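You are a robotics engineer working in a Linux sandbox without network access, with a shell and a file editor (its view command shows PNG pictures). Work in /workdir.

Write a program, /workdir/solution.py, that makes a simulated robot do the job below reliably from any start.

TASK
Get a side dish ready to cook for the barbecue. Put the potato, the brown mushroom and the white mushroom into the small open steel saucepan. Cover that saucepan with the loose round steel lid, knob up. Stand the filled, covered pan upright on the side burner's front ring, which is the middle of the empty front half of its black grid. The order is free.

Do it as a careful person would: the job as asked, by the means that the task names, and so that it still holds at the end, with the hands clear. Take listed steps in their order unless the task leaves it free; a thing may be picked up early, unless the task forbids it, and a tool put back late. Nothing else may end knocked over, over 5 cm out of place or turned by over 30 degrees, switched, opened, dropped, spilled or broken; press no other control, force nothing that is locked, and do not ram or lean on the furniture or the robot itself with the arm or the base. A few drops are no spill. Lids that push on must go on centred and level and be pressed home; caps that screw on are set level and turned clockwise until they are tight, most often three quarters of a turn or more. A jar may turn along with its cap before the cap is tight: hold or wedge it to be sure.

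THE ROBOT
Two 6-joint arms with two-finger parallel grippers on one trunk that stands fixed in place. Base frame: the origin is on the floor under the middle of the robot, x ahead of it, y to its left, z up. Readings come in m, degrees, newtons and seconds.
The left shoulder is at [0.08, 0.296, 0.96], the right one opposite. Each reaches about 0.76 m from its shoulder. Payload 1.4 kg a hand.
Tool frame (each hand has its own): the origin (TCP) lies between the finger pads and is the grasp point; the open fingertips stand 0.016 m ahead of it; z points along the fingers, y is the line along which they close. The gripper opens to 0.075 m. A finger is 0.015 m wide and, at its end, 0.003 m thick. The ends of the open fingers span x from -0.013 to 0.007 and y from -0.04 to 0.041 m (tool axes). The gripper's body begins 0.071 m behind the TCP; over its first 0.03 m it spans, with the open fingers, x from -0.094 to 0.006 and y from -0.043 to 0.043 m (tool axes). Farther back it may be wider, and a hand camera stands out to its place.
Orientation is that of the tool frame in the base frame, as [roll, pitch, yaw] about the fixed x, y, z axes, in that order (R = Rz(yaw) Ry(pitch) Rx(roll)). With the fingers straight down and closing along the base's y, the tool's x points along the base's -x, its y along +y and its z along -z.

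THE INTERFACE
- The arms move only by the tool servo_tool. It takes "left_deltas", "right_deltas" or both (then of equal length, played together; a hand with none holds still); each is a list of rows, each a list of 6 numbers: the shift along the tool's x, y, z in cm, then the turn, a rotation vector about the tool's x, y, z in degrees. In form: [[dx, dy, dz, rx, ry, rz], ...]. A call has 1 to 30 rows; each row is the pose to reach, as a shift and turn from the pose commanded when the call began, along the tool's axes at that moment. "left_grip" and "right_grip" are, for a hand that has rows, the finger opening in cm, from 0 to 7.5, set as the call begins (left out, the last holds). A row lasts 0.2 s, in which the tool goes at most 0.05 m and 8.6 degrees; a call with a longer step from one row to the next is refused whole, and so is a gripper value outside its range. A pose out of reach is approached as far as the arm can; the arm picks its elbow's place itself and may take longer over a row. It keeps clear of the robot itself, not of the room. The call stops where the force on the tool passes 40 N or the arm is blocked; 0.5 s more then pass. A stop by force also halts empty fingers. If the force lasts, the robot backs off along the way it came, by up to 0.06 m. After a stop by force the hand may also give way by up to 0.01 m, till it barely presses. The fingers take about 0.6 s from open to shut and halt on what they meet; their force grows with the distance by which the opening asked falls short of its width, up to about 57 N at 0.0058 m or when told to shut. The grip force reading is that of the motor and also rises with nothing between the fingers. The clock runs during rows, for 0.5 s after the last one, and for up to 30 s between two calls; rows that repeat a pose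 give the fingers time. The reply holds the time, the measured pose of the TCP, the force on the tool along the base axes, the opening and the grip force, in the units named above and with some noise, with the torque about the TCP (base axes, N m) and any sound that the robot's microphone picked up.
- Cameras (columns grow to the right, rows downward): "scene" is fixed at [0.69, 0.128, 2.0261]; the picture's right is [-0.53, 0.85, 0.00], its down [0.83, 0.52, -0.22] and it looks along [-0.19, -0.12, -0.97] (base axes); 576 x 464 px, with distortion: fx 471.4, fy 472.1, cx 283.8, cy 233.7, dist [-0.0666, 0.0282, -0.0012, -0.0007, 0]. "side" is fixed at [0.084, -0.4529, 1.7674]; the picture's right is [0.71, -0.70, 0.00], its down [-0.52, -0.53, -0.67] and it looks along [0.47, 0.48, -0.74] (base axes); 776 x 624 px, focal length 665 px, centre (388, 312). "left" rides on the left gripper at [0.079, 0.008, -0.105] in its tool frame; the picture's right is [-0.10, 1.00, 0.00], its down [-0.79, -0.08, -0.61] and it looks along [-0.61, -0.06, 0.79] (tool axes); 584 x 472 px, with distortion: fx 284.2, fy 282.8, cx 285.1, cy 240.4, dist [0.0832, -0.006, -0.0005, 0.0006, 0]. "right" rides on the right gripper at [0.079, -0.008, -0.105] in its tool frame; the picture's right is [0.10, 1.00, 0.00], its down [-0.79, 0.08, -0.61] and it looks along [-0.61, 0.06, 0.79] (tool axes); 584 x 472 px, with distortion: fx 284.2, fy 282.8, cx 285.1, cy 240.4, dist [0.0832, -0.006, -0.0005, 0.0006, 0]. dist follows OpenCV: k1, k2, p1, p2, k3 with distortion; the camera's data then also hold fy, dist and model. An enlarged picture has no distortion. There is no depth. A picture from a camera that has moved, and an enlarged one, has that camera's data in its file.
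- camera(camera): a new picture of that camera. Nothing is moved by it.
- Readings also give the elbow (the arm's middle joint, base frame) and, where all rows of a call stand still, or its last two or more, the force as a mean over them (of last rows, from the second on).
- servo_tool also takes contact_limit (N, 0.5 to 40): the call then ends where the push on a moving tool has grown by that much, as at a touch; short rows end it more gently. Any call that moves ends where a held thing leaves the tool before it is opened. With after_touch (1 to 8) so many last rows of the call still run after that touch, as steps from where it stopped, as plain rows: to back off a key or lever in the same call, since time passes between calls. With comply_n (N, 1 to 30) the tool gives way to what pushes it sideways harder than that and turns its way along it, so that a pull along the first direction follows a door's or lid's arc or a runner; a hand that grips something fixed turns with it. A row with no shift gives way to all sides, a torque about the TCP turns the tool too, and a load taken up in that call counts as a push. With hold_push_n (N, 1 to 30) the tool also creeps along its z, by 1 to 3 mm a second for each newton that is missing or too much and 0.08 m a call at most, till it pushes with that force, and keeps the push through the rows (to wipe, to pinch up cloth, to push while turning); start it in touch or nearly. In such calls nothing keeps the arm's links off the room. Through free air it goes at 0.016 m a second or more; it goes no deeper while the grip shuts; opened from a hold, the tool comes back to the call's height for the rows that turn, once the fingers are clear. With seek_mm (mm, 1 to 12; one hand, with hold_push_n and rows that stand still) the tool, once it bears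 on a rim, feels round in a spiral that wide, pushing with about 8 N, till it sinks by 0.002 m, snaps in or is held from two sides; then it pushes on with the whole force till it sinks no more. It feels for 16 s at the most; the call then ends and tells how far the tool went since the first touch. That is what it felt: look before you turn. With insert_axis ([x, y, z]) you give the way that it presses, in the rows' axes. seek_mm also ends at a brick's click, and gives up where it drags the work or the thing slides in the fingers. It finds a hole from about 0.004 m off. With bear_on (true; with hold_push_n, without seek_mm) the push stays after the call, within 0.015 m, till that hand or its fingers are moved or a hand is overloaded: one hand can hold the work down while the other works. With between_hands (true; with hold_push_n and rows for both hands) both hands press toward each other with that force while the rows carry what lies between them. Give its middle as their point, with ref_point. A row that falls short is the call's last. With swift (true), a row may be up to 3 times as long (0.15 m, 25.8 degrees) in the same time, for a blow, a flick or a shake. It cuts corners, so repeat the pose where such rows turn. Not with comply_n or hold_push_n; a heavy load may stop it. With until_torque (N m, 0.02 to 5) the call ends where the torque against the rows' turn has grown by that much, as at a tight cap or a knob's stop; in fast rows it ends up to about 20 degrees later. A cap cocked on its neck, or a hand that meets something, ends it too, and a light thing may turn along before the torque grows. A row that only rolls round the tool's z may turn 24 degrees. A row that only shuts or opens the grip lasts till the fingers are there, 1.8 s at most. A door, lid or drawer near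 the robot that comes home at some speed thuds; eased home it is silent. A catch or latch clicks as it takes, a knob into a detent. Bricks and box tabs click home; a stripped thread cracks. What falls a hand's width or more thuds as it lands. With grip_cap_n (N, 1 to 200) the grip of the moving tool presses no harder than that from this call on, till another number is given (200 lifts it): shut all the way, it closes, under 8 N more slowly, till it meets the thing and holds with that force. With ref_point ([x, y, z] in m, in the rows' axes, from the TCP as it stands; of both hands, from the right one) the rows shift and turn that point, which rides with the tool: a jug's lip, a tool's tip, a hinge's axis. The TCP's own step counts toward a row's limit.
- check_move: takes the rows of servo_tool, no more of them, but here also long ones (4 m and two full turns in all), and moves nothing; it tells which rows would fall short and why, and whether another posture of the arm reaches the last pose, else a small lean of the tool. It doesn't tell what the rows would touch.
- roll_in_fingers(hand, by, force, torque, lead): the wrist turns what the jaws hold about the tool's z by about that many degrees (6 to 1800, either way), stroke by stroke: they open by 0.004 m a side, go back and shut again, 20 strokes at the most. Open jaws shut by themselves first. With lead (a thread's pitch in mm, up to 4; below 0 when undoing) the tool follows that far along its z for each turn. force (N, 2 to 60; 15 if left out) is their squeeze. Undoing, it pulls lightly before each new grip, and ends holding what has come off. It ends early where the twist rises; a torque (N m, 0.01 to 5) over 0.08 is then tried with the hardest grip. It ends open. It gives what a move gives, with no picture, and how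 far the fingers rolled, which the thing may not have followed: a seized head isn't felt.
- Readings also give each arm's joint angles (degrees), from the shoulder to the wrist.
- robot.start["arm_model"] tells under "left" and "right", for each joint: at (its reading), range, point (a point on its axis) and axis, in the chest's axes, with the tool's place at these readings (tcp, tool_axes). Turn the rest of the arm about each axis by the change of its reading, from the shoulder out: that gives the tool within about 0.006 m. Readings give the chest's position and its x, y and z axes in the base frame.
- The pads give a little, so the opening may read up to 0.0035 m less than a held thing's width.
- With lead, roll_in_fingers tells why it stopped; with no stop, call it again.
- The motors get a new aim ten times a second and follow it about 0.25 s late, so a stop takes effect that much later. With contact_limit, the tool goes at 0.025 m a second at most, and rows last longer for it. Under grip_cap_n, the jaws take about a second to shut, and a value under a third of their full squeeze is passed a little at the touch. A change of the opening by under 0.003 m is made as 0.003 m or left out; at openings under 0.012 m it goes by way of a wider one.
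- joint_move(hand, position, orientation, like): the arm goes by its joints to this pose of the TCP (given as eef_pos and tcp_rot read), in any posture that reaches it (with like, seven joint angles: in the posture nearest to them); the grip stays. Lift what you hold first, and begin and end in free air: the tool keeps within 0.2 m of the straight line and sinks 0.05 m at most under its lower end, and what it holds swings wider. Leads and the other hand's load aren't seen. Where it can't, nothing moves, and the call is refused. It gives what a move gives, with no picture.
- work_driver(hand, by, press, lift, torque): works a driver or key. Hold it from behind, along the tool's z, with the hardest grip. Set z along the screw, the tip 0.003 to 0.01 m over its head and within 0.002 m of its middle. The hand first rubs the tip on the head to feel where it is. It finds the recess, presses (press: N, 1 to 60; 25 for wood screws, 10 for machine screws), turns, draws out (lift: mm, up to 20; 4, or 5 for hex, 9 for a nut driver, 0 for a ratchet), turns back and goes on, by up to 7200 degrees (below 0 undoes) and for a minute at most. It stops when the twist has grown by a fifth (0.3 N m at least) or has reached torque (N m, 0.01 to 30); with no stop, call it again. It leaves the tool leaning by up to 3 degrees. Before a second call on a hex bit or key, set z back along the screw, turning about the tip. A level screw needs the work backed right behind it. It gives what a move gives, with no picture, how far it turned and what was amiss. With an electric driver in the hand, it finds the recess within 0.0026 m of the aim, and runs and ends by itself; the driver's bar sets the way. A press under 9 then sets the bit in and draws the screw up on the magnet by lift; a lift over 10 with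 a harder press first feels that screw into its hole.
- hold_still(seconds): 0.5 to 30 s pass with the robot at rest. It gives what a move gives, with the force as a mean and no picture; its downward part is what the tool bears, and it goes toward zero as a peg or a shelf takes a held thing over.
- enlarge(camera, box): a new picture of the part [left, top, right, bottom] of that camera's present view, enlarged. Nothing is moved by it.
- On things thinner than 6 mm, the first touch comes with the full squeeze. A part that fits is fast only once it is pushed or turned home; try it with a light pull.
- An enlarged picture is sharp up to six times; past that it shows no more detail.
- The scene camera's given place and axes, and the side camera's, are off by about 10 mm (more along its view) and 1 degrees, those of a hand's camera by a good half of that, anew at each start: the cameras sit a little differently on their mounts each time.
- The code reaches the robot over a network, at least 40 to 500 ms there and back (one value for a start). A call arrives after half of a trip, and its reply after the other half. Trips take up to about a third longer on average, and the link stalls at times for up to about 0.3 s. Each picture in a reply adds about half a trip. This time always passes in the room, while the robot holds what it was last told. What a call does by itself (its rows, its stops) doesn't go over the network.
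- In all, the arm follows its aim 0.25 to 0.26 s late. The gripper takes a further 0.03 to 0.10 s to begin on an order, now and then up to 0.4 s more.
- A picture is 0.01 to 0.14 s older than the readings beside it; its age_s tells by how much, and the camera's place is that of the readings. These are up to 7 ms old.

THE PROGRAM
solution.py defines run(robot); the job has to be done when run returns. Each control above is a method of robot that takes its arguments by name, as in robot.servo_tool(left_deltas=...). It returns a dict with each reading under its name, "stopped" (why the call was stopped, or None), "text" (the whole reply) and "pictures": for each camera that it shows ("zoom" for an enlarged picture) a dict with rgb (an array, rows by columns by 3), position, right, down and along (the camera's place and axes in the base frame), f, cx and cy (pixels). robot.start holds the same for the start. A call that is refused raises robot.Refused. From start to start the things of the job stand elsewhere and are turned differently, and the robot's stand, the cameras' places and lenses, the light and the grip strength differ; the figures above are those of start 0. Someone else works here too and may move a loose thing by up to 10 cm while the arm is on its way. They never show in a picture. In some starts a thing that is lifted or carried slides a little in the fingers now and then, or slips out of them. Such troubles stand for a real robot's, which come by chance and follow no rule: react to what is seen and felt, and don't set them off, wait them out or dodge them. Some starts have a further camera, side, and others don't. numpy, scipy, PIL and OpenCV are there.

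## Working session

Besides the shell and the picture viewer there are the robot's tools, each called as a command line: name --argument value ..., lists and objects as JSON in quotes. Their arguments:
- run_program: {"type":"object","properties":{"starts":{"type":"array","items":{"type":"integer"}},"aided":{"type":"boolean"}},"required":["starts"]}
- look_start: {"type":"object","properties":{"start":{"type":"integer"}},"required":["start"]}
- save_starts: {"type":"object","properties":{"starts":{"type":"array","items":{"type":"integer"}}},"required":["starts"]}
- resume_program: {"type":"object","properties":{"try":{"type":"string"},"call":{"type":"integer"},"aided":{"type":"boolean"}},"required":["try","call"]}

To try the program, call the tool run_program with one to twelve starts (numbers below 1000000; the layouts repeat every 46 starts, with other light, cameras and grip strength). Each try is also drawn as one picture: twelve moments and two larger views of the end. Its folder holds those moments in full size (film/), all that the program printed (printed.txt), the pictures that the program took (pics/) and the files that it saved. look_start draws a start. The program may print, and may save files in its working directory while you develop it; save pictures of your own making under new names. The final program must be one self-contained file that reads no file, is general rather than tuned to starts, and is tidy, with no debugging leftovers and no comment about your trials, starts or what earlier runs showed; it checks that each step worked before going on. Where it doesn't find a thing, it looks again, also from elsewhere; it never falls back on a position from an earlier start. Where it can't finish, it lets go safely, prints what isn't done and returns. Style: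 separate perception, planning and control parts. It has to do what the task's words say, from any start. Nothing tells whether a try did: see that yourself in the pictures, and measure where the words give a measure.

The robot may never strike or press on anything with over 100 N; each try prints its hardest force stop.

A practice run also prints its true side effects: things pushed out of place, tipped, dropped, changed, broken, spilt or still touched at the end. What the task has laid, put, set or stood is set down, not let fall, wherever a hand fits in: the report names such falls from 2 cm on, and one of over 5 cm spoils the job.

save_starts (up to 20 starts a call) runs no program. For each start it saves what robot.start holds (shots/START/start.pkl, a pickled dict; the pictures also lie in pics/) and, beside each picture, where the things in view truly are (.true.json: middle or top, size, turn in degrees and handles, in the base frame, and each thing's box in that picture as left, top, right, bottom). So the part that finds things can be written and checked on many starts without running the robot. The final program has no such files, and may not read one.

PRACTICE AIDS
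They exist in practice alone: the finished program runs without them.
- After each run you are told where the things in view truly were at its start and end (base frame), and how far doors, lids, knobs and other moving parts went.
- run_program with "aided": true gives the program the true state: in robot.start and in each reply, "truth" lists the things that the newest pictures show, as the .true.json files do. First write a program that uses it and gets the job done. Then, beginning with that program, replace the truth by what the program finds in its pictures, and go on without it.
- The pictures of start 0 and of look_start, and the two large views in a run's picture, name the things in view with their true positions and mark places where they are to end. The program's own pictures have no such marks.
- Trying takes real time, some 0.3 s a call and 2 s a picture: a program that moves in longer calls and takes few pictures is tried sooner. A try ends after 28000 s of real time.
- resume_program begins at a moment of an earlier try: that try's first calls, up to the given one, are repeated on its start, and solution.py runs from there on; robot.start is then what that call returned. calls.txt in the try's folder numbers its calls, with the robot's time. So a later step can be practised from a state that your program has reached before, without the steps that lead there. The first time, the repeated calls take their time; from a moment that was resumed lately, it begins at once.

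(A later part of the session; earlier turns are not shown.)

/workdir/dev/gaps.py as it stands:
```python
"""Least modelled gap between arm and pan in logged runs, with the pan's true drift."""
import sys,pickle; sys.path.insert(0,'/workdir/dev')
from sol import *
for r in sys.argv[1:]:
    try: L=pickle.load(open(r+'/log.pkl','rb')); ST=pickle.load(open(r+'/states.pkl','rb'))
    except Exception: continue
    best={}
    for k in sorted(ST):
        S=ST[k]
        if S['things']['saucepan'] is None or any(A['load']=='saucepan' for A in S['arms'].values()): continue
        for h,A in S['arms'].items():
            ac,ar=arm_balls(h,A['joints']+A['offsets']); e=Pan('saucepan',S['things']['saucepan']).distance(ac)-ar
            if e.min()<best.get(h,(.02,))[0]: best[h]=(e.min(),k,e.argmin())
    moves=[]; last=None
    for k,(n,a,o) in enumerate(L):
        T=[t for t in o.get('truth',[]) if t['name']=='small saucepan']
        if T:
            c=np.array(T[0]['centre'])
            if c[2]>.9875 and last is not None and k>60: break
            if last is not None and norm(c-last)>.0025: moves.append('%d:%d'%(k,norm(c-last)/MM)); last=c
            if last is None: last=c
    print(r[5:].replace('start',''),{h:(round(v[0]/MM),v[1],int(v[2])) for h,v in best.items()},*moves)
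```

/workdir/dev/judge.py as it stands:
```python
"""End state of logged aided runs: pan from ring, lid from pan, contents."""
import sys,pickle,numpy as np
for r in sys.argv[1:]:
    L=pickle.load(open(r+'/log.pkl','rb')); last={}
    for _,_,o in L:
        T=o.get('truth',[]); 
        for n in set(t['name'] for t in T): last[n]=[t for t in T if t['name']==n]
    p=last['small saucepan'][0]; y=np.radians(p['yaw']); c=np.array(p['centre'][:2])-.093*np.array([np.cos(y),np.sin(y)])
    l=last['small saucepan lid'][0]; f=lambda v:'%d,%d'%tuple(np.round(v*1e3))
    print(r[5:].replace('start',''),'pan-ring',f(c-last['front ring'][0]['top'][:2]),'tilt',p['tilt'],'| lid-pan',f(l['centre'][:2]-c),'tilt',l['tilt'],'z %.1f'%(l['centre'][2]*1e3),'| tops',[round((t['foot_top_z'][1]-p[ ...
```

run_program --starts '[169,171,172,173,185,191,195,206,207,208,216,215]' --aided true

```text
start 169: the program ran to its end; ended at 610 s after 275 calls; force stops 0; side effects: none; picture: runs/078_start169/film.png
truly, at the start (base frame, m): mushroom middle [0.453, 0.082, 0.942], turned -45.0 degrees; small saucepan middle [0.406, -0.049, 0.986], turned -167.0 degrees; mushroom middle [0.531, 0.1, 0.942], turned -45.0 degrees; potato middle [0.521, -0.169, 0.946], turned -45.0 degrees; small saucepan lid middle [0.665, -0.294, 0.939], turned -96.0 degrees; front ring top [0.493, 0.333, 0.948], turned -77.0 degrees; side burner igniter button middle [0.319, 0.318, 0.828], slid to -0.0 (shut 0.0, open 0.005); front ring knob middle [0.292, 0.375, 0.761], turned to 0.0 degrees (shut 0.0, open 180.0); rear ring knob middle [0.32, 0.254, 0.766], turned to 0.0 degrees (shut 0.0, open 180.0); pan support middle [0.661, 0.382, 0.911], turned -77.0 degrees
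truly, at the end (base frame, m): mushroom middle [0.487, 0.369, 0.972], turned -74.0 degrees; small saucepan middle [0.408, 0.32, 1.014], turned -167.0 degrees; mushroom middle [0.459, 0.331, 0.971], turned -54.0 degrees; potato middle [0.516, 0.329, 0.978], turned 50.0 degrees; small saucepan lid middle [0.495, 0.34, 1.054], turned -74.0 degrees; front ring top [0.493, 0.333, 0.948], turned -77.0 degrees; rear ring knob middle [0.32, 0.254, 0.766], turned to 0.0 degrees (shut 0.0, open 180.0); pan support middle [0.661, 0.382, 0.911], turned -77.0 degrees
truly, parts that move: side burner igniter button slides from 0 (shut) to 5 (open) mm: -0 at the start, -0 to -0 on the way, -0 at the end; front ring knob turns from 0 (shut) to 180 (open) degrees: 0 at the start, 0 to 0 on the way, 0 at the end; rear ring knob turns from 0 (shut) to 180 (open) degrees: 0 at the start, 0 to 0 on the way, 0 at the end; side burner drip tray slides from 0 (shut) to 360 (open) mm: 0 at the start, 0 to 0 on the way, 0 at the end
11 PLAN r P PotatoIntoPan 2
51 PLAN l B MushroomIntoPan 6
90 PLAN l W MushroomIntoPan 6
137 PLAN l S OnRing 0
181 PLAN r L ForOtherHand 0
230 PLAN l L OnPan 0
275 Done: the filled and covered saucepan stands on the front ring.
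cpu 282 clock 608.6 calls 276

start 171: the program ran to its end; ended at 692 s after 281 calls; force stops 0; side effects: none; picture: runs/078_start171/film.png
truly, at the start (base frame, m): mushroom middle [0.524, 0.011, 0.942], turned -45.0 degrees; small saucepan middle [0.477, -0.12, 0.986], turned -167.0 degrees; mushroom middle [0.602, 0.029, 0.942], turned -45.0 degrees; potato middle [0.592, -0.24, 0.946], turned -45.0 degrees; small saucepan lid middle [0.73, -0.358, 0.939], turned -93.0 degrees; front ring top [0.563, 0.262, 0.948], turned -77.0 degrees; side burner igniter button middle [0.39, 0.247, 0.828], slid to -0.0 (shut 0.0, open 0.005); front ring knob middle [0.362, 0.304, 0.761], turned to 0.0 degrees (shut 0.0, open 180.0); rear ring knob middle [0.39, 0.183, 0.766], turned to 0.0 degrees (shut 0.0, open 180.0); side burner drip tray middle [0.568, 0.273, 0.65], slid to 0.0 (shut 0.0, open 0.36); pan support middle [0.732, 0.311, 0.911], turned -77.0 degrees
truly, at the end (base frame, m): mushroom middle [0.521, 0.253, 0.972], turned -16.0 degrees; small saucepan middle [0.481, 0.223, 1.014], turned -151.0 degrees; mushroom middle [0.57, 0.23, 0.972], turned -29.0 degrees; potato middle [0.581, 0.281, 0.978], turned -21.0 degrees; small saucepan lid middle [0.559, 0.267, 1.054], turned -81.0 degrees; front ring top [0.563, 0.262, 0.948], turned -77.0 degrees; front ring knob middle [0.362, 0.304, 0.761], turned to 0.0 degrees (shut 0.0, open 180.0); rear ring knob middle [0.39, 0.183, 0.766], turned to 0.0 degrees (shut 0.0, open 180.0)
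truly, parts that move: side burner igniter button slides from 0 (shut) to 5 (open) mm: -0 at the start, -0 to -0 on the way, -0 at the end; front ring knob turns from 0 (shut) to 180 (open) degrees: 0 at the start, 0 to 0 on the way, 0 at the end; rear ring knob turns from 0 (shut) to 180 (open) degrees: 0 at the start, 0 to 0 on the way, 0 at the end; side burner drip tray slides from 0 (shut) to 360 (open) mm: 0 at the start, 0 to 0 on the way, 0 at the end
12 PLAN r P PotatoIntoPan 2
51 PLAN r B MushroomIntoPan 7
105 PLAN l W MushroomIntoPan 14
150 PLAN l S OnRing 3
192 PLAN r L ForOtherHand 2
241 PLAN l L OnPan 0
281 Done: the filled and covered saucepan stands on the front ring.
cpu 317 clock 690.4 calls 282

start 172: the program ran to its end; ended at 947 s after 396 calls; force stops 0; side effects: none; picture: runs/078_start172/film.png
truly, at the start (base frame, m): mushroom middle [0.524, 0.224, 0.942], turned -45.0 degrees; small saucepan middle [0.477, 0.093, 0.986], turned -167.0 degrees; mushroom middle [0.602, 0.242, 0.942], turned -45.0 degrees; potato middle [0.66, -0.071, 0.946], turned -95.0 degrees; small saucepan lid middle [0.767, -0.199, 0.939], turned 108.0 degrees; front ring top [0.563, 0.474, 0.948], turned -77.0 degrees; rear ring knob middle [0.39, 0.395, 0.766], turned to 0.0 degrees (shut 0.0, open 180.0); side burner igniter button middle [0.39, 0.46, 0.828], slid to -0.0 (shut 0.0, open 0.005); front ring knob middle [0.362, 0.516, 0.761], turned to 0.0 degrees (shut 0.0, open 180.0); side burner drip tray middle [0.568, 0.485, 0.65], slid to 0.0 (shut 0.0, open 0.36)
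truly, at the end (base frame, m): mushroom middle [0.523, 0.459, 0.992], turned -50.0 degrees; small saucepan middle [0.476, 0.443, 1.014], turned -159.0 degrees; mushroom middle [0.547, 0.516, 0.994], turned -69.0 degrees; potato middle [0.583, 0.477, 0.978], turned -117.0 degrees; small saucepan lid middle [0.56, 0.477, 1.054], turned 155.0 degrees; front ring top [0.563, 0.474, 0.948], turned -77.0 degrees; rear ring knob middle [0.39, 0.395, 0.766], turned to 0.0 degrees (shut 0.0, open 180.0)
truly, parts that move: rear ring knob turns from 0 (shut) to 180 (open) degrees: 0 at the start, 0 to 0 on the way, 0 at the end; side burner igniter button slides from 0 (shut) to 5 (open) mm: -0 at the start, -0 to -0 on the way, -0 at the end; front ring knob turns from 0 (shut) to 180 (open) degrees: 0 at the start, 0 to 0 on the way, 0 at the end; side burner drip tray slides from 0 (shut) to 360 (open) mm: 0 at the start, 0 to 0 on the way, 0 at the end
12 PLAN r P PotatoIntoPan 11
59 PLAN r P PotatoIntoPan 14
107 PLAN l B MushroomIntoPan 6
156 PLAN l W MushroomIntoPan 6
160 Trouble: the white mushroom is not where it was.
166 PLAN l W MushroomIntoPan 5
213 PLAN l S OnRing 0
252 PLAN r L ForOtherHand 33
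252 SLIDE -5,72,-90,-9 0.4
273 PLAN r L ForOtherHand 1
323 PLAN l L OnPan 0
359 Trouble: the saucepan is not where it was.
396 Done: the filled and covered saucepan stands on the front ring.
cpu 446 clock 943.3 calls 397

start 173: the program ran to its end; ended at 716 s after 323 calls; force stops 0; side effects: none; picture: runs/078_start173/film.png
truly, at the start (base frame, m): mushroom middle [0.524, 0.153, 0.942], turned -45.0 degrees; small saucepan middle [0.477, 0.022, 0.986], turned -167.0 degrees; mushroom middle [0.602, 0.171, 0.942], turned -45.0 degrees; potato middle [0.633, -0.17, 0.946], turned -38.0 degrees; small saucepan lid middle [0.783, -0.283, 0.939], turned -63.0 degrees; front ring top [0.563, 0.403, 0.948], turned -77.0 degrees; rear ring knob middle [0.39, 0.325, 0.766], turned to 0.0 degrees (shut 0.0, open 180.0); front ring knob middle [0.362, 0.446, 0.761], turned to 0.0 degrees (shut 0.0, open 180.0); side burner drip tray middle [0.568, 0.415, 0.65], slid to 0.0 (shut 0.0, open 0.36)
truly, at the end (base frame, m): mushroom middle [0.567, 0.443, 0.972], turned -21.0 degrees; small saucepan middle [0.477, 0.382, 1.014], turned -165.0 degrees; mushroom middle [0.528, 0.394, 0.972], turned -72.0 degrees; potato middle [0.587, 0.396, 0.978], turned 53.0 degrees; small saucepan lid middle [0.566, 0.404, 1.054], turned -54.0 degrees; front ring top [0.563, 0.403, 0.948], turned -77.0 degrees; rear ring knob middle [0.39, 0.325, 0.766], turned to 0.0 degrees (shut 0.0, open 180.0); front ring knob middle [0.362, 0.446, 0.761], turned to 0.0 degrees (shut 0.0, open 180.0)
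truly, parts that move: rear ring knob turns from 0 (shut) to 180 (open) degrees: 0 at the start, 0 to 0 on the way, 0 at the end; front ring knob turns from 0 (shut) to 180 (open) degrees: 0 at the start, 0 to 0 on the way, 0 at the end; side burner drip tray slides from 0 (shut) to 360 (open) mm: 0 at the start, 0 to 0 on the way, 0 at the end; side burner igniter button slides from 0 (shut) to 5 (open) mm: -0 at the start, -0 to -0 on the way, -0 at the end
12 PLAN r P PotatoIntoPan 7
56 PLAN l W MushroomIntoPan 7
86 STOP stopped in row 1 (left hand): the held thing left the tool; the commanded pose is now the measured one
110 PLAN l B MushroomIntoPan 7
154 PLAN l S OnRing 0
199 PLAN r L ForOtherHand 32
199 SLIDE -6,71,90,-1 0.2
223 PLAN r L ForOtherHand 1
275 PLAN l L OnPan 0
323 Done: the filled and covered saucepan stands on the front ring.
cpu 324 clock 715.1 calls 324

start 185: the program ran to its end; ended at 505 s after 226 calls; force stops 0; side effects: none; picture: runs/078_start185/film.png
truly, at the start (base frame, m): mushroom middle [0.578, 0.038, 0.942], turned -90.0 degrees; small saucepan middle [0.453, -0.022, 0.986], turned 148.0 degrees; mushroom middle [0.646, -0.005, 0.942], turned -90.0 degrees; potato middle [0.464, -0.236, 0.946], turned 5.0 degrees; small saucepan lid middle [0.529, -0.397, 0.939], turned -68.0 degrees; front ring top [0.783, 0.187, 0.948], turned -122.0 degrees; side burner igniter button middle [0.651, 0.299, 0.828], slid to -0.0 (shut 0.0, open 0.005); rear ring knob middle [0.606, 0.253, 0.766], turned to 0.0 degrees (shut 0.0, open 180.0)
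truly, at the end (base frame, m): mushroom middle [0.821, 0.18, 0.973], turned -92.0 degrees; small saucepan middle [0.693, 0.193, 1.014], turned 178.0 degrees; mushroom middle [0.77, 0.153, 0.976], turned -68.0 degrees; potato middle [0.783, 0.214, 0.978], turned 30.0 degrees; small saucepan lid middle [0.782, 0.188, 1.054], turned -38.0 degrees; front ring top [0.783, 0.187, 0.948], turned -122.0 degrees
truly, parts that move: side burner igniter button slides from 0 (shut) to 5 (open) mm: -0 at the start, -0 to -0 on the way, -0 at the end; rear ring knob turns from 0 (shut) to 180 (open) degrees: 0 at the start, 0 to 0 on the way, 0 at the end; front ring knob turns from 0 (shut) to 180 (open) degrees: 0 at the start, 0 to 0 on the way, 0 at the end; side burner drip tray slides from 0 (shut) to 360 (open) mm: 0 at the start, 0 to 0 on the way, 0 at the end
10 PLAN r P PotatoIntoPan 1
48 PLAN l B MushroomIntoPan 3
93 PLAN l W MushroomIntoPan 14
142 PLAN r L OnPan 0
182 PLAN l S OnRing 15
226 Done: the filled and covered saucepan stands on the front ring.
cpu 220 clock 504.0 calls 227

start 191: the program ran to its end; ended at 584 s after 285 calls; force stops 0; side effects: none; picture: runs/078_start191/film.png
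truly, at the start (base frame, m): mushroom middle [0.453, 0.082, 0.942], turned -45.0 degrees; small saucepan middle [0.406, -0.049, 0.986], turned -167.0 degrees; mushroom middle [0.531, 0.1, 0.942], turned -45.0 degrees; potato middle [0.521, -0.169, 0.946], turned -45.0 degrees; small saucepan lid middle [0.672, -0.32, 0.939], turned -179.0 degrees; front ring top [0.493, 0.333, 0.948], turned -77.0 degrees; side burner igniter button middle [0.319, 0.318, 0.828], slid to -0.0 (shut 0.0, open 0.005); front ring knob middle [0.292, 0.375, 0.761], turned to 0.0 degrees (shut 0.0, open 180.0); rear ring knob middle [0.32, 0.254, 0.766], turned to 0.0 degrees (shut 0.0, open 180.0); pan support middle [0.661, 0.382, 0.911], turned -77.0 degrees
truly, at the end (base frame, m): mushroom middle [0.498, 0.293, 0.973], turned -9.0 degrees; small saucepan middle [0.405, 0.315, 1.014], turned -166.0 degrees; mushroom middle [0.461, 0.318, 0.972], turned -40.0 degrees; potato middle [0.517, 0.346, 0.978], turned -35.0 degrees; small saucepan lid middle [0.493, 0.335, 1.054], turned -115.0 degrees; front ring top [0.493, 0.333, 0.948], turned -77.0 degrees; side burner igniter button middle [0.319, 0.318, 0.828], slid to -0.0 (shut 0.0, open 0.005); rear ring knob middle [0.32, 0.254, 0.766], turned to 0.0 degrees (shut 0.0, open 180.0); front ring knob middle [0.292, 0.375, 0.761], turned to 0.0 degrees (shut 0.0, open 180.0); pan support middle [0.661, 0.382, 0.911], turned -77.0 degrees
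truly, parts that move: side burner igniter button slides from 0 (shut) to 5 (open) mm: -0 at the start, -0 to -0 on the way, -0 at the end; front ring knob turns from 0 (shut) to 180 (open) degrees: 0 at the start, 0 to 0 on the way, 0 at the end; rear ring knob turns from 0 (shut) to 180 (open) degrees: 0 at the start, 0 to 0 on the way, 0 at the end; side burner drip tray slides from 0 (shut) to 360 (open) mm: 0 at the start, 0 to 0 on the way, 0 at the end
11 PLAN r P PotatoIntoPan 2
52 PLAN r B MushroomIntoPan 5
103 PLAN l W MushroomIntoPan 8
155 PLAN l S OnRing 0
198 PLAN r L ForOtherHand 0
244 PLAN l L OnPan 0
285 Done: the filled and covered saucepan stands on the front ring.
cpu 284 clock 583.7 calls 286

start 195: the program ran to its end; ended at 694 s after 284 calls; force stops 0; side effects: none; picture: runs/078_start195/film.png
truly, at the start (base frame, m): mushroom middle [0.559, 0.047, 0.942], turned -45.0 degrees; small saucepan middle [0.512, -0.084, 0.986], turned -167.0 degrees; mushroom middle [0.637, 0.065, 0.942], turned -45.0 degrees; potato middle [0.627, -0.204, 0.946], turned -45.0 degrees; small saucepan lid middle [0.714, -0.348, 0.939], turned 50.0 degrees; front ring top [0.599, 0.297, 0.948], turned -77.0 degrees; side burner igniter button middle [0.425, 0.283, 0.828], slid to -0.0 (shut 0.0, open 0.005); front ring knob middle [0.398, 0.34, 0.761], turned to 0.0 degrees (shut 0.0, open 180.0); rear ring knob middle [0.426, 0.219, 0.766], turned to 0.0 degrees (shut 0.0, open 180.0); side burner drip tray middle [0.604, 0.309, 0.65], slid to 0.0 (shut 0.0, open 0.36); right igniter button middle [0.204, 0.703, 0.822], slid to -0.0 (shut 0.0, open 0.005)
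truly, at the end (base frame, m): mushroom middle [0.579, 0.335, 0.973], turned 40.0 degrees; small saucepan middle [0.512, 0.267, 1.014], turned -159.0 degrees; mushroom middle [0.559, 0.286, 0.972], turned -46.0 degrees; potato middle [0.617, 0.304, 0.977], turned 48.0 degrees; small saucepan lid middle [0.598, 0.3, 1.054], turned 63.0 degrees; front ring top [0.599, 0.297, 0.948], turned -77.0 degrees; side burner igniter button middle [0.425, 0.283, 0.828], slid to -0.0 (shut 0.0, open 0.005); front ring knob middle [0.398, 0.34, 0.761], turned to 0.0 degrees (shut 0.0, open 180.0); rear ring knob middle [0.426, 0.219, 0.766], turned to 0.0 degrees (shut 0.0, open 180.0)
truly, parts that move: side burner igniter button slides from 0 (shut) to 5 (open) mm: -0 at the start, -0 to -0 on the way, -0 at the end; front ring knob turns from 0 (shut) to 180 (open) degrees: 0 at the start, 0 to 0 on the way, 0 at the end; rear ring knob turns from 0 (shut) to 180 (open) degrees: 0 at the start, 0 to 0 on the way, 0 at the end; side burner drip tray slides from 0 (shut) to 360 (open) mm: 0 at the start, 0 to 0 on the way, 0 at the end; right igniter button slides from 0 (shut) to 5 (open) mm: -0 at the start, -0 to -0 on the way, -0 at the end
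12 PLAN r P PotatoIntoPan 4
53 PLAN r B MushroomIntoPan 7
107 PLAN l W MushroomIntoPan 12
151 PLAN l S OnRing 1
191 PLAN r L ForOtherHand 1
239 PLAN l L OnPan 0
284 Done: the filled and covered saucepan stands on the front ring.
cpu 318 clock 692.6 calls 285

start 206: the program ran to its end; ended at 742 s after 331 calls; force stops 0; side effects: none; picture: runs/078_start206/film.png
truly, at the start (base frame, m): mushroom middle [0.524, 0.082, 0.942], turned -45.0 degrees; small saucepan middle [0.477, -0.049, 0.986], turned -167.0 degrees; mushroom middle [0.602, 0.1, 0.942], turned -45.0 degrees; potato middle [0.592, -0.169, 0.946], turned -45.0 degrees; small saucepan lid middle [0.78, -0.207, 0.939], turned -115.0 degrees; front ring top [0.563, 0.333, 0.948], turned -77.0 degrees; side burner igniter button middle [0.39, 0.318, 0.828], slid to -0.0 (shut 0.0, open 0.005); rear ring knob middle [0.39, 0.254, 0.766], turned to 0.0 degrees (shut 0.0, open 180.0); front ring knob middle [0.362, 0.375, 0.761], turned to 0.0 degrees (shut 0.0, open 180.0); side burner drip tray middle [0.568, 0.344, 0.65], slid to 0.0 (shut 0.0, open 0.36); pan support middle [0.732, 0.382, 0.911], turned -77.0 degrees
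truly, at the end (base frame, m): mushroom middle [0.571, 0.369, 0.975], turned 15.0 degrees; small saucepan middle [0.471, 0.312, 1.014], turned -166.0 degrees; mushroom middle [0.526, 0.318, 0.972], turned -52.0 degrees; potato middle [0.581, 0.317, 0.978], turned 56.0 degrees; small saucepan lid middle [0.558, 0.334, 1.054], turned -155.0 degrees; front ring top [0.563, 0.333, 0.948], turned -77.0 degrees; side burner igniter button middle [0.39, 0.318, 0.828], slid to -0.0 (shut 0.0, open 0.005); rear ring knob middle [0.39, 0.254, 0.766], turned to 0.0 degrees (shut 0.0, open 180.0); front ring knob middle [0.362, 0.375, 0.761], turned to 0.0 degrees (shut 0.0, open 180.0)
truly, parts that move: side burner igniter button slides from 0 (shut) to 5 (open) mm: -0 at the start, -0 to -0 on the way, -0 at the end; rear ring knob turns from 0 (shut) to 180 (open) degrees: 0 at the start, 0 to 0 on the way, 0 at the end; front ring knob turns from 0 (shut) to 180 (open) degrees: 0 at the start, 0 to 0 on the way, 0 at the end; side burner drip tray slides from 0 (shut) to 360 (open) mm: 0 at the start, 0 to 0 on the way, 0 at the end
12 PLAN r P PotatoIntoPan 5
48 PLAN r B MushroomIntoPan 4
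101 PLAN l W MushroomIntoPan 12
150 PLAN l S OnRing 0
191 PLAN r L ForOtherHand 50
191 SLIDE 22,73,-90,0 0.1
214 PLAN r L ForOtherHand 1
263 PLAN l L OnPan 0
282 STOP stopped in row 13 (left hand): the held thing left the tool; the commanded pose is now the measured one
283 Trouble: the left arm was stopped.
289 PLAN l L OnPan 0
331 Done: the filled and covered saucepan stands on the front ring.
cpu 330 clock 740.8 calls 332

start 207: the program ran to its end; ended at 1020 s after 379 calls; force stops 0; side effects: none; picture: runs/078_start207/film.png
truly, at the start (base frame, m): mushroom middle [0.559, 0.047, 0.942], turned -45.0 degrees; small saucepan middle [0.512, -0.084, 0.986], turned -167.0 degrees; mushroom middle [0.637, 0.065, 0.942], turned -45.0 degrees; potato middle [0.757, -0.158, 0.946], turned -131.0 degrees; small saucepan lid middle [0.805, -0.349, 0.939], turned 44.0 degrees; front ring top [0.599, 0.297, 0.948], turned -77.0 degrees; side burner igniter button middle [0.425, 0.283, 0.828], slid to -0.0 (shut 0.0, open 0.005); front ring knob middle [0.398, 0.34, 0.761], turned to 0.0 degrees (shut 0.0, open 180.0); rear ring knob middle [0.426, 0.219, 0.766], turned to 0.0 degrees (shut 0.0, open 180.0); side burner drip tray middle [0.604, 0.309, 0.65], slid to 0.0 (shut 0.0, open 0.36); right igniter button middle [0.204, 0.703, 0.822], slid to -0.0 (shut 0.0, open 0.005)
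truly, at the end (base frame, m): mushroom middle [0.594, 0.328, 0.972], turned -29.0 degrees; small saucepan middle [0.517, 0.259, 1.014], turned -153.0 degrees; mushroom middle [0.563, 0.29, 0.971], turned -40.0 degrees; potato middle [0.623, 0.279, 0.977], turned -132.0 degrees; small saucepan lid middle [0.595, 0.3, 1.054], turned 77.0 degrees; front ring top [0.599, 0.297, 0.948], turned -77.0 degrees; front ring knob middle [0.398, 0.34, 0.761], turned to 0.0 degrees (shut 0.0, open 180.0); rear ring knob middle [0.426, 0.219, 0.766], turned to 0.0 degrees (shut 0.0, open 180.0)
truly, parts that move: side burner igniter button slides from 0 (shut) to 5 (open) mm: -0 at the start, -0 to -0 on the way, -0 at the end; front ring knob turns from 0 (shut) to 180 (open) degrees: 0 at the start, 0 to 0 on the way, 0 at the end; rear ring knob turns from 0 (shut) to 180 (open) degrees: 0 at the start, 0 to 0 on the way, 0 at the end; side burner drip tray slides from 0 (shut) to 360 (open) mm: 0 at the start, 0 to 0 on the way, 0 at the end; right igniter button slides from 0 (shut) to 5 (open) mm: -0 at the start, -0 to -0 on the way, -0 at the end
12 PLAN r P PotatoIntoPan 21
63 PLAN r P PotatoIntoPan 4
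104 PLAN r B MushroomIntoPan 9
157 PLAN l W MushroomIntoPan 12
203 PLAN l S OnRing 1
243 PLAN r L ForOtherHand 61
243 SLIDE 8,71,-90,-26 1.0
265 PLAN r L ForOtherHand 2
310 PLAN l L OnPan 0
327 STOP stopped in row 10 (left hand): the held thing left the tool; the commanded pose is now the measured one
328 Trouble: the left arm was stopped.
334 PLAN l L OnPan 0
373 REACH 1, 1.201]
left hand out of reach, approached as far as the arm can: row 1 (row 1: the arm can't take that pose from this posture; short by 0.0 m and 3
379 Done: the filled and covered saucepan stands on the front ring.
cpu 426 clock 1018.2 calls 380

start 208: the program ran to its end; ended at 775 s after 305 calls; force stops 0; side effects: none; picture: runs/078_start208/film.png
truly, at the start (base frame, m): mushroom middle [0.524, 0.011, 0.942], turned -45.0 degrees; small saucepan middle [0.477, -0.12, 0.986], turned -167.0 degrees; mushroom middle [0.602, 0.029, 0.942], turned -45.0 degrees; potato middle [0.609, -0.316, 0.946], turned -42.0 degrees; small saucepan lid middle [0.773, -0.271, 0.939], turned -137.0 degrees; front ring top [0.563, 0.262, 0.948], turned -77.0 degrees; side burner igniter button middle [0.39, 0.247, 0.828], slid to -0.0 (shut 0.0, open 0.005); front ring knob middle [0.362, 0.304, 0.761], turned to 0.0 degrees (shut 0.0, open 180.0); rear ring knob middle [0.39, 0.183, 0.766], turned to 0.0 degrees (shut 0.0, open 180.0); side burner drip tray middle [0.568, 0.273, 0.65], slid to 0.0 (shut 0.0, open 0.36); right igniter button middle [0.168, 0.668, 0.822], slid to -0.0 (shut 0.0, open 0.005); pan support middle [0.732, 0.311, 0.911], turned -77.0 degrees
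truly, at the end (base frame, m): mushroom middle [0.519, 0.273, 0.973], turned 118.0 degrees; small saucepan middle [0.556, 0.172, 1.014], turned -92.0 degrees; mushroom middle [0.532, 0.227, 0.973], turned 51.0 degrees; potato middle [0.571, 0.273, 0.978], turned 124.0 degrees; small saucepan lid middle [0.559, 0.262, 1.054], turned -91.0 degrees; front ring top [0.563, 0.262, 0.948], turned -77.0 degrees; side burner igniter button middle [0.39, 0.247, 0.828], slid to -0.0 (shut 0.0, open 0.005); front ring knob middle [0.362, 0.304, 0.761], turned to 0.0 degrees (shut 0.0, open 180.0); rear ring knob middle [0.39, 0.183, 0.766], turned to 0.0 degrees (shut 0.0, open 180.0)
truly, parts that move: side burner igniter button slides from 0 (shut) to 5 (open) mm: -0 at the start, -0 to -0 on the way, -0 at the end; front ring knob turns from 0 (shut) to 180 (open) degrees: 0 at the start, 0 to 0 on the way, 0 at the end; rear ring knob turns from 0 (shut) to 180 (open) degrees: 0 at the start, 0 to 0 on the way, 0 at the end; side burner drip tray slides from 0 (shut) to 360 (open) mm: 0 at the start, 0 to 0 on the way, 0 at the end; right igniter button slides from 0 (shut) to 5 (open) mm: -0 at the start, -0 to -0 on the way, -0 at the end
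12 PLAN r P PotatoIntoPan 2
51 PLAN r B MushroomIntoPan 8
107 PLAN r W MushroomIntoPan 10
156 PLAN l S OnRing 4
196 PLAN r L ForOtherHand 27
196 SLIDE -3,71,-90,-1 0.1
218 PLAN r L ForOtherHand 1
259 PLAN l L OnPan 3
305 Done: the filled and covered saucepan stands on the front ring.
cpu 346 clock 773.0 calls 306

start 216: the program ran to its end; ended at 504 s after 226 calls; force stops 0; side effects: none; picture: runs/078_start216/film.png
truly, at the start (base frame, m): mushroom middle [0.578, 0.038, 0.942], turned -90.0 degrees; small saucepan middle [0.453, -0.022, 0.986], turned 148.0 degrees; mushroom middle [0.646, -0.005, 0.942], turned -90.0 degrees; potato middle [0.449, -0.188, 0.946], turned -90.0 degrees; small saucepan lid middle [0.52, -0.366, 0.939], turned 40.0 degrees; front ring top [0.783, 0.187, 0.948], turned -122.0 degrees; side burner igniter button middle [0.651, 0.299, 0.828], slid to -0.0 (shut 0.0, open 0.005); rear ring knob middle [0.606, 0.253, 0.766], turned to 0.0 degrees (shut 0.0, open 180.0)
truly, at the end (base frame, m): mushroom middle [0.747, 0.19, 0.972], turned -99.0 degrees; small saucepan middle [0.692, 0.188, 1.014], turned -180.0 degrees; mushroom middle [0.763, 0.153, 0.973], turned -30.0 degrees; potato middle [0.8, 0.196, 0.978], turned -78.0 degrees; small saucepan lid middle [0.782, 0.188, 1.054], turned 71.0 degrees; front ring top [0.783, 0.187, 0.948], turned -122.0 degrees
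truly, parts that move: side burner igniter button slides from 0 (shut) to 5 (open) mm: -0 at the start, -0 to -0 on the way, -0 at the end; rear ring knob turns from 0 (shut) to 180 (open) degrees: 0 at the start, 0 to 0 on the way, 0 at the end; front ring knob turns from 0 (shut) to 180 (open) degrees: 0 at the start, 0 to 0 on the way, 0 at the end; side burner drip tray slides from 0 (shut) to 360 (open) mm: 0 at the start, 0 to 0 on the way, 0 at the end
10 PLAN r P PotatoIntoPan 1
50 PLAN l B MushroomIntoPan 10
94 PLAN l W MushroomIntoPan 11
141 PLAN r L OnPan 0
182 PLAN l S OnRing 8
226 Done: the filled and covered saucepan stands on the front ring.
cpu 272 clock 503.3 calls 227

start 215: the program ran to its end; ended at 829 s after 300 calls; force stops 0; side effects: none; picture: runs/078_start215/film.png
truly, at the start (base frame, m): mushroom middle [0.453, 0.082, 0.942], turned -45.0 degrees; small saucepan middle [0.406, -0.049, 0.986], turned -167.0 degrees; mushroom middle [0.531, 0.1, 0.942], turned -45.0 degrees; potato middle [0.521, -0.169, 0.946], turned -45.0 degrees; small saucepan lid middle [0.665, -0.294, 0.939], turned -96.0 degrees; front ring top [0.493, 0.333, 0.948], turned -77.0 degrees; side burner igniter button middle [0.319, 0.318, 0.828], slid to -0.0 (shut 0.0, open 0.005); front ring knob middle [0.292, 0.375, 0.761], turned to 0.0 degrees (shut 0.0, open 180.0); rear ring knob middle [0.32, 0.254, 0.766], turned to 0.0 degrees (shut 0.0, open 180.0); pan support middle [0.661, 0.382, 0.911], turned -77.0 degrees
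truly, at the end (base frame, m): mushroom middle [0.471, 0.37, 0.972], turned 73.0 degrees; small saucepan middle [0.406, 0.317, 1.014], turned -164.0 degrees; mushroom middle [0.462, 0.318, 0.988], turned -47.0 degrees; potato middle [0.512, 0.34, 0.978], turned 76.0 degrees; small saucepan lid middle [0.492, 0.341, 1.054], turned -76.0 degrees; front ring top [0.493, 0.332, 0.948], turned -77.0 degrees; rear ring knob middle [0.32, 0.254, 0.766], turned to 0.0 degrees (shut 0.0, open 180.0); front ring knob middle [0.292, 0.375, 0.761], turned to 0.0 degrees (shut 0.0, open 180.0); pan support middle [0.661, 0.382, 0.911], turned -77.0 degrees
truly, parts that move: side burner igniter button slides from 0 (shut) to 5 (open) mm: -0 at the start, -0 to -0 on the way, -0 at the end; front ring knob turns from 0 (shut) to 180 (open) degrees: 0 at the start, 0 to 0 on the way, 0 at the end; rear ring knob turns from 0 (shut) to 180 (open) degrees: 0 at the start, 0 to 0 on the way, 0 at the end; side burner drip tray slides from 0 (shut) to 360 (open) mm: 0 at the start, 0 to 0 on the way, 0 at the end
11 PLAN r P PotatoIntoPan 2
51 PLAN r B MushroomIntoPan 4
78 STOP stopped in row 1 (right hand): the held thing left the tool; the commanded pose is now the measured one
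103 PLAN l W MushroomIntoPan 5
141 PLAN l S OnRing 2
182 PLAN r L ForOtherHand 0
199 STOP stopped in row 16 (right hand): the held thing left the tool; the commanded pose is now the measured one
200 Trouble: the right arm was stopped.
206 PLAN r L ForOtherHand 0
223 STOP stopped in row 10 (right hand): the held thing left the tool; the commanded pose is now the measured one
224 Trouble: the right arm was stopped.
230 PLAN l L OnPan 10
230 SLIDE -61,71,90,1 0.1
255 PLAN l L OnPan 0
300 Done: the filled and covered saucepan stands on the front ring.
cpu 326 clock 827.3 calls 301
```

```bash
cd /workdir; python3 dev/judge.py runs/078_*; python3 dev/gaps.py runs/078_*; python3 dev/lids.py runs/078_start20[67] runs/078_start215; grep -l "held thing left" runs/0[5-7]*/printed.txt | xargs grep -H -B1 "STOP stopped in row [0-9]* " | grep -v "row 1 " | grep -A1 "PLAN" | grep STOP | cut -c1-90
```

```text
078_169 pan-ring 6,8 tilt 0 | lid-pan -4,-1 tilt 0 z 1054.0 | tops [57, 64, 63]
078_171 pan-ring -1,6 tilt 0 | lid-pan -3,-1 tilt 0 z 1054.0 | tops [57, 61, 60]
078_172 pan-ring 0,2 tilt 0 | lid-pan -3,1 tilt 0 z 1054.0 | tops [57, 73, 84]
078_173 pan-ring 4,3 tilt 0 | lid-pan -1,-2 tilt 0 z 1054.0 | tops [57, 61, 60]
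078_185 pan-ring 3,3 tilt 0 | lid-pan -4,-2 tilt 0 z 1054.0 | tops [57, 62, 63]
078_191 pan-ring 2,4 tilt 0 | lid-pan -2,-2 tilt 0 z 1054.0 | tops [57, 65, 62]
078_195 pan-ring 0,3 tilt 0 | lid-pan -1,0 tilt 0 z 1054.0 | tops [77, 66, 61]
078_206 pan-ring -2,1 tilt 0 | lid-pan -3,0 tilt 0 z 1054.0 | tops [57, 67, 64]
078_207 pan-ring 1,4 tilt 0 | lid-pan -5,-1 tilt 0 z 1054.0 | tops [77, 64, 63]
078_208 pan-ring -4,3 tilt 0 | lid-pan 0,-3 tilt 0 z 1054.0 | tops [57, 66, 64]
078_215 pan-ring 2,11 tilt 0 | lid-pan -3,-2 tilt 0 z 1054.0 | tops [57, 66, 73]
078_216 pan-ring 2,1 tilt 0 | lid-pan -3,0 tilt 0 z 1054.0 | tops [57, 61, 65]
078_169 {}
078_171 {'left': (15, 257, 13)}
078_172 {} 102:11
078_173 {}
078_185 {}
078_191 {}
078_195 {}
078_206 {}
078_207 {'left': (13, 326, 13)} 153:4
078_208 {'right': (13, 134, 12)}
078_215 {} 136:2
078_216 {}
078_206 229 r ForOth ['3,52,0', '-3,1'] [-3  0  0] [-3  1  2] w 26.8>26.8 tilt max 2 last 0
078_206 280 l OnPan ['-9,52,0', '-3,1'] [-2  0  2] [-2  0  2] w 26.8>0.0 tilt max 2 last 0
078_206 304 l OnPan ['1,52,-1', '-3,1'] [-3  1  1] [ 0  2 -3] w 26.8>26.8 tilt max 4 last 0
078_207 281 r ForOth ['2,53,0', '-3,2'] [-4  0  1] [-5 -1  2] w 26.5>26.5 tilt max 4 last 0
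078_207 325 l OnPan ['-25,53,0', '-3,1'] [-3  0  1] [-3  0  1] w 26.9>0.0 tilt max 0 last 0
078_207 351 l OnPan ['-3,52,0', '-3,1'] [-1  0 -1] [ 0  1 -1] w 26.5>26.5 tilt max 3 last 0
078_215 197 r ForOth ['-22,52,0', '-3,1'] [-4  0  0] [-4  0  0] w 26.6>0.0 tilt max 0 last 0
078_215 221 r ForOth ['-7,52,1', '-2,1'] [-2  0  2] [-2  0  2] w 26.9>0.0 tilt max 0 last 0
078_215 275 l OnPan ['-27,52,0', '-3,1'] [-4  0  0] [-4  1  0] w 26.6>26.6 tilt max 4 last 0
runs/057_start74/printed.txt:166 STOP stopped in row 12 (right hand): the held thing left 
runs/070_start6/printed.txt:197 STOP stopped in row 10 (right hand): the held thing left t
runs/070_start6/printed.txt:223 STOP stopped in row 18 (right hand): the held thing left t
runs/070_start6/printed.txt:248 STOP stopped in row 8 (right hand): the held thing left th
runs/074_start144/printed.txt:254 STOP stopped in row 11 (left hand): the held thing left 
runs/076_start160/printed.txt:310 STOP stopped in row 9 (right hand): the held thing left 
runs/077_start159/printed.txt:293 STOP stopped in row 17 (left hand): the held thing left 
runs/077_start165/printed.txt:208 STOP stopped in row 14 (right hand): the held thing left
runs/078_start206/printed.txt:282 STOP stopped in row 13 (left hand): the held thing left 
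runs/078_start207/printed.txt:327 STOP stopped in row 10 (left hand): the held thing left 
runs/078_start215/printed.txt:199 STOP stopped in row 16 (right hand): the held thing left
runs/078_start215/printed.txt:223 STOP stopped in row 10 (right hand): the held thing left
```

```bash
cd /workdir && grep -v -E "replan|way |fingers|cand|settle" runs/078_start172/dbg.txt | awk '($1>=150 && $1<=166) || ($1>=340)' | cut -c1-190
```

```text
150   look l S73/34(-1,0,-1) W75/25(0,0,-1) 
150 LETGO B fall 9
155   look s G91/160(0,0,0) S64/104(2,1,0) L83/86(0,0,0) W95/48(0,0,0) 
156   look s S54/95(0,0,0) P77/39(0,0,0) B86/34(0,0,0) W96/48(0,0,0) WEAK S
156   look s P76/39(-1,-3,0) B86/31(-7,-1,0) W96/48(0,0,0) 
156   look s S56/95(0,0,0) WEAK S
156   look s S55/95(-2,-1,0) 
156 SURVEY est  pan 554,117,920 y-162 | L 217,-311,0 | P 25,-1,29 | B -28,-19,25 | W 46,131,26 | ring 6,366,27
156 SURVEY true pan 559,111,920 y-164 | M -40,-16,49 top81 t20 | M 43,131,22 top44 t0 | P 20,-1,30 top57 t0 | L 208,-310,19 top39 t0 | ring 4,363,28
156 PLAN l W MushroomIntoPan 6
156   row -20,40,-3 0,5 [ 0.41 -0.3   0.06 -0.    0.03  0.03 -0.55  0.42  0.26  0.02  0.1 ]
159   look l S71/73(0,0,0) W35/48(0,0,0) WEAK W
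159   look l S73/72(2,6,-1) 
159   look l W39/48(0,0,0) WEAK W
159   look l W34/48(0,0,0) WEAK W
160   look s G93/32(0,0,0) S50/82(0,0,0) W96/12(0,0,0) 
160 Trouble: the white mushroom is not where it was.
160 RECOVER
165   look s G90/160(0,0,0) S60/104(0,2,0) L83/86(0,0,0) W96/48(0,0,0) 
166   look s S51/96(0,0,0) P75/39(0,0,0) B80/25(0,0,0) W96/48(0,0,0) WEAK S
166   look s P75/39(0,-2,0) B83/24(2,-1,0) W96/48(0,0,0) 
166   look s S55/96(0,0,0) WEAK S
166   look s S51/96(-1,-2,0) 
166 SURVEY est  pan 553,117,920 y-162 | L 218,-311,0 | P 25,-1,29 | B -27,-18,29 | W 46,131,26 | ring 7,366,27
166 SURVEY true pan 559,111,920 y-164 | M -40,-16,49 top81 t20 | M 43,131,22 top44 t0 | P 20,-1,30 top57 t0 | L 208,-310,19 top39 t0 | ring 4,363,28
166 PLAN l W MushroomIntoPan 5
166   row -12,43,2 -1,7 [ 0.2   0.38  0.14 -0.    0.04  0.03  5.73  0.41  0.39  0.02  0.12]
341   look l S79/20(-4,-4,4) L76/39(-1,1,0) 
342   look s G85/69(0,0,0) S63/61(-1,0,0) L66/44(-3,3,0) 
346   look l S90/20(-1,0,0) L67/38(0,-1,0) 
347   look s G87/71(0,0,0) S59/58(0,0,0) L80/43(-1,1,0) 
352   look l S77/25(0,0,0) L51/39(0,0,0) WEAK L
352   look l S82/25(-2,-1,-2) 
352   look l L62/39(0,0,0) WEAK L
352   look l L53/39(0,0,-1) 
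353   look s G88/71(0,0,0) S61/54(0,0,0) L80/46(-3,2,1) 
358   look l S90/12(0,0,0) L60/38(0,0,0) 
359   look s G89/71(0,0,0) S27/35(0,0,0) L84/45(0,0,0) WEAK S
359   look s G89/71(0,0,0) L84/45(-1,-1,0) 
359   look s S49/49(0,0,0) WEAK S
359   look s S27/35(0,0,0) WEAK S
359 Trouble: the saucepan is not where it was.
359 RECOVER
362   look s G85/69(0,0,0) S56/67(1,-1,0) L90/43(0,-1,0) 
363   look s G86/67(0,0,0) S73/57(-1,1,0) L94/45(0,0,1) 
363 SURVEY est  pan 554,485,948 y-157 | L 2,-1,120 | P 25,0,29 | B -25,-20,26 | W 0,37,25 | ring 4,-1,-1
363 SURVEY true pan 563,476,948 y-159 | M -40,-17,44 top74 t16 | M -16,40,46 top84 t34 | P 20,1,30 top57 t0 | L -2,-1,140 top166 t4 | ring 0,-2,0
365   look l S83/17(0,0,0) L54/40(0,0,0) WEAK L
365   look l S81/16(0,-2,2) 
365   look l L58/37(0,0,0) WEAK L
365   look l L50/37(0,1,0) 
366   look s G88/68(0,0,0) S80/58(0,0,0) L86/43(0,-1,1) 
370   look l S94/19(0,0,0) L52/37(0,0,0) WEAK L
370   look l S93/17(1,0,1) 
370   look l L66/38(0,0,0) WEAK L
370   look l L51/37(0,0,0) 
371   look s G88/66(0,0,0) S76/59(0,0,0) L84/43(1,0,1) 
373   look l S73/21(0,0,0) L48/38(0,0,0) WEAK L
373   look l S73/21(-1,0,-2) 
373   look l L54/38(0,0,0) WEAK L
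373   look l L48/38(0,0,0) 
374   look s G88/70(0,0,0) S81/55(0,0,0) L86/44(-1,-1,0) 
376   look l S90/16(0,0,-1) L63/40(1,0,-1) 
377   look s G87/73(0,0,0) S68/39(0,0,0) L91/42(-1,1,0) 
382   look l L66/39(1,0,0) 
383   look s G87/73(0,0,0) S78/25(0,0,0) L92/42(0,-1,0) 
384 LETGO L fall -1
389   look s G86/106(0,0,0) S59/25(0,0,0) L74/85(-1,0,0) 
390   look s G88/103(0,0,0) S41/25(0,0,0) L90/85(0,0,0) WEAK S
390   look s G88/104(0,0,0) L90/85(0,0,0) 
390   look s S40/55(0,0,0) WEAK S
390   look s S28/46(0,0,0) WEAK S
395   look s G66/160(0,0,0) 
395   look s G85/125(0,0,0) S73/120(0,0,0) 
396   look s G88/123(0,0,0) S78/110(0,0,0) 
396 SURVEY est  pan 554,484,948 y-156 | L 0,1,86 | P 25,1,29 | B -25,-21,26 | W -1,37,25 | ring 5,0,-1
396 SURVEY true pan 563,476,948 y-159 | M -40,-17,44 top73 t16 | M -16,40,46 top84 t34 | P 20,1,30 top57 t0 | L -3,1,106 top125 t0 | ring 0,-2,0
396 Done: the filled and covered saucepan stands on the front ring.
```

```bash
cd /workdir && wc -l src/*.py && awk 'length>120{print FILENAME": "FNR": "length}' src/*.py && cat dev/build.py && cat dev/stub.py && which pyflakes flake8 pylint vulture; python3 -c "import pyflakes" 
```

```text
   191 src/a_geometry.py
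   439 src/b_shapes.py
   355 src/c_vision.py
   333 src/d_world.py
   361 src/e_planning.py
   142 src/f_control.py
   370 src/g_job.py
  2191 total
src/b_shapes.py: 280: 122
src/b_shapes.py: 399: 124
src/c_vision.py: 175: 126
src/c_vision.py: 190: 122
src/c_vision.py: 297: 123
src/d_world.py: 232: 121
src/e_planning.py: 105: 121
import glob
open('/workdir/dev/sol.py','w').write(''.join(open(f).read() for f in sorted(glob.glob('/workdir/src/*.py'))))
import sys; sys.path.insert(0,'/workdir/dev')
from wrap import *
def run(robot): guarded(robot,sol.run)which: no pyflakes in (/usr/local/sbin:/usr/local/bin:/usr/sbin:/usr/bin:/sbin:/bin)
which: no flake8 in (/usr/local/sbin:/usr/local/bin:/usr/sbin:/usr/bin:/sbin:/bin)
which: no pylint in (/usr/local/sbin:/usr/local/bin:/usr/sbin:/usr/bin:/sbin:/bin)
which: no vulture in (/usr/local/sbin:/usr/local/bin:/usr/sbin:/usr/bin:/sbin:/bin)
Traceback (most recent call last):
  File "<string>", line 1, in <module>
    import pyflakes
ModuleNotFoundError: No module named 'pyflakes'
```

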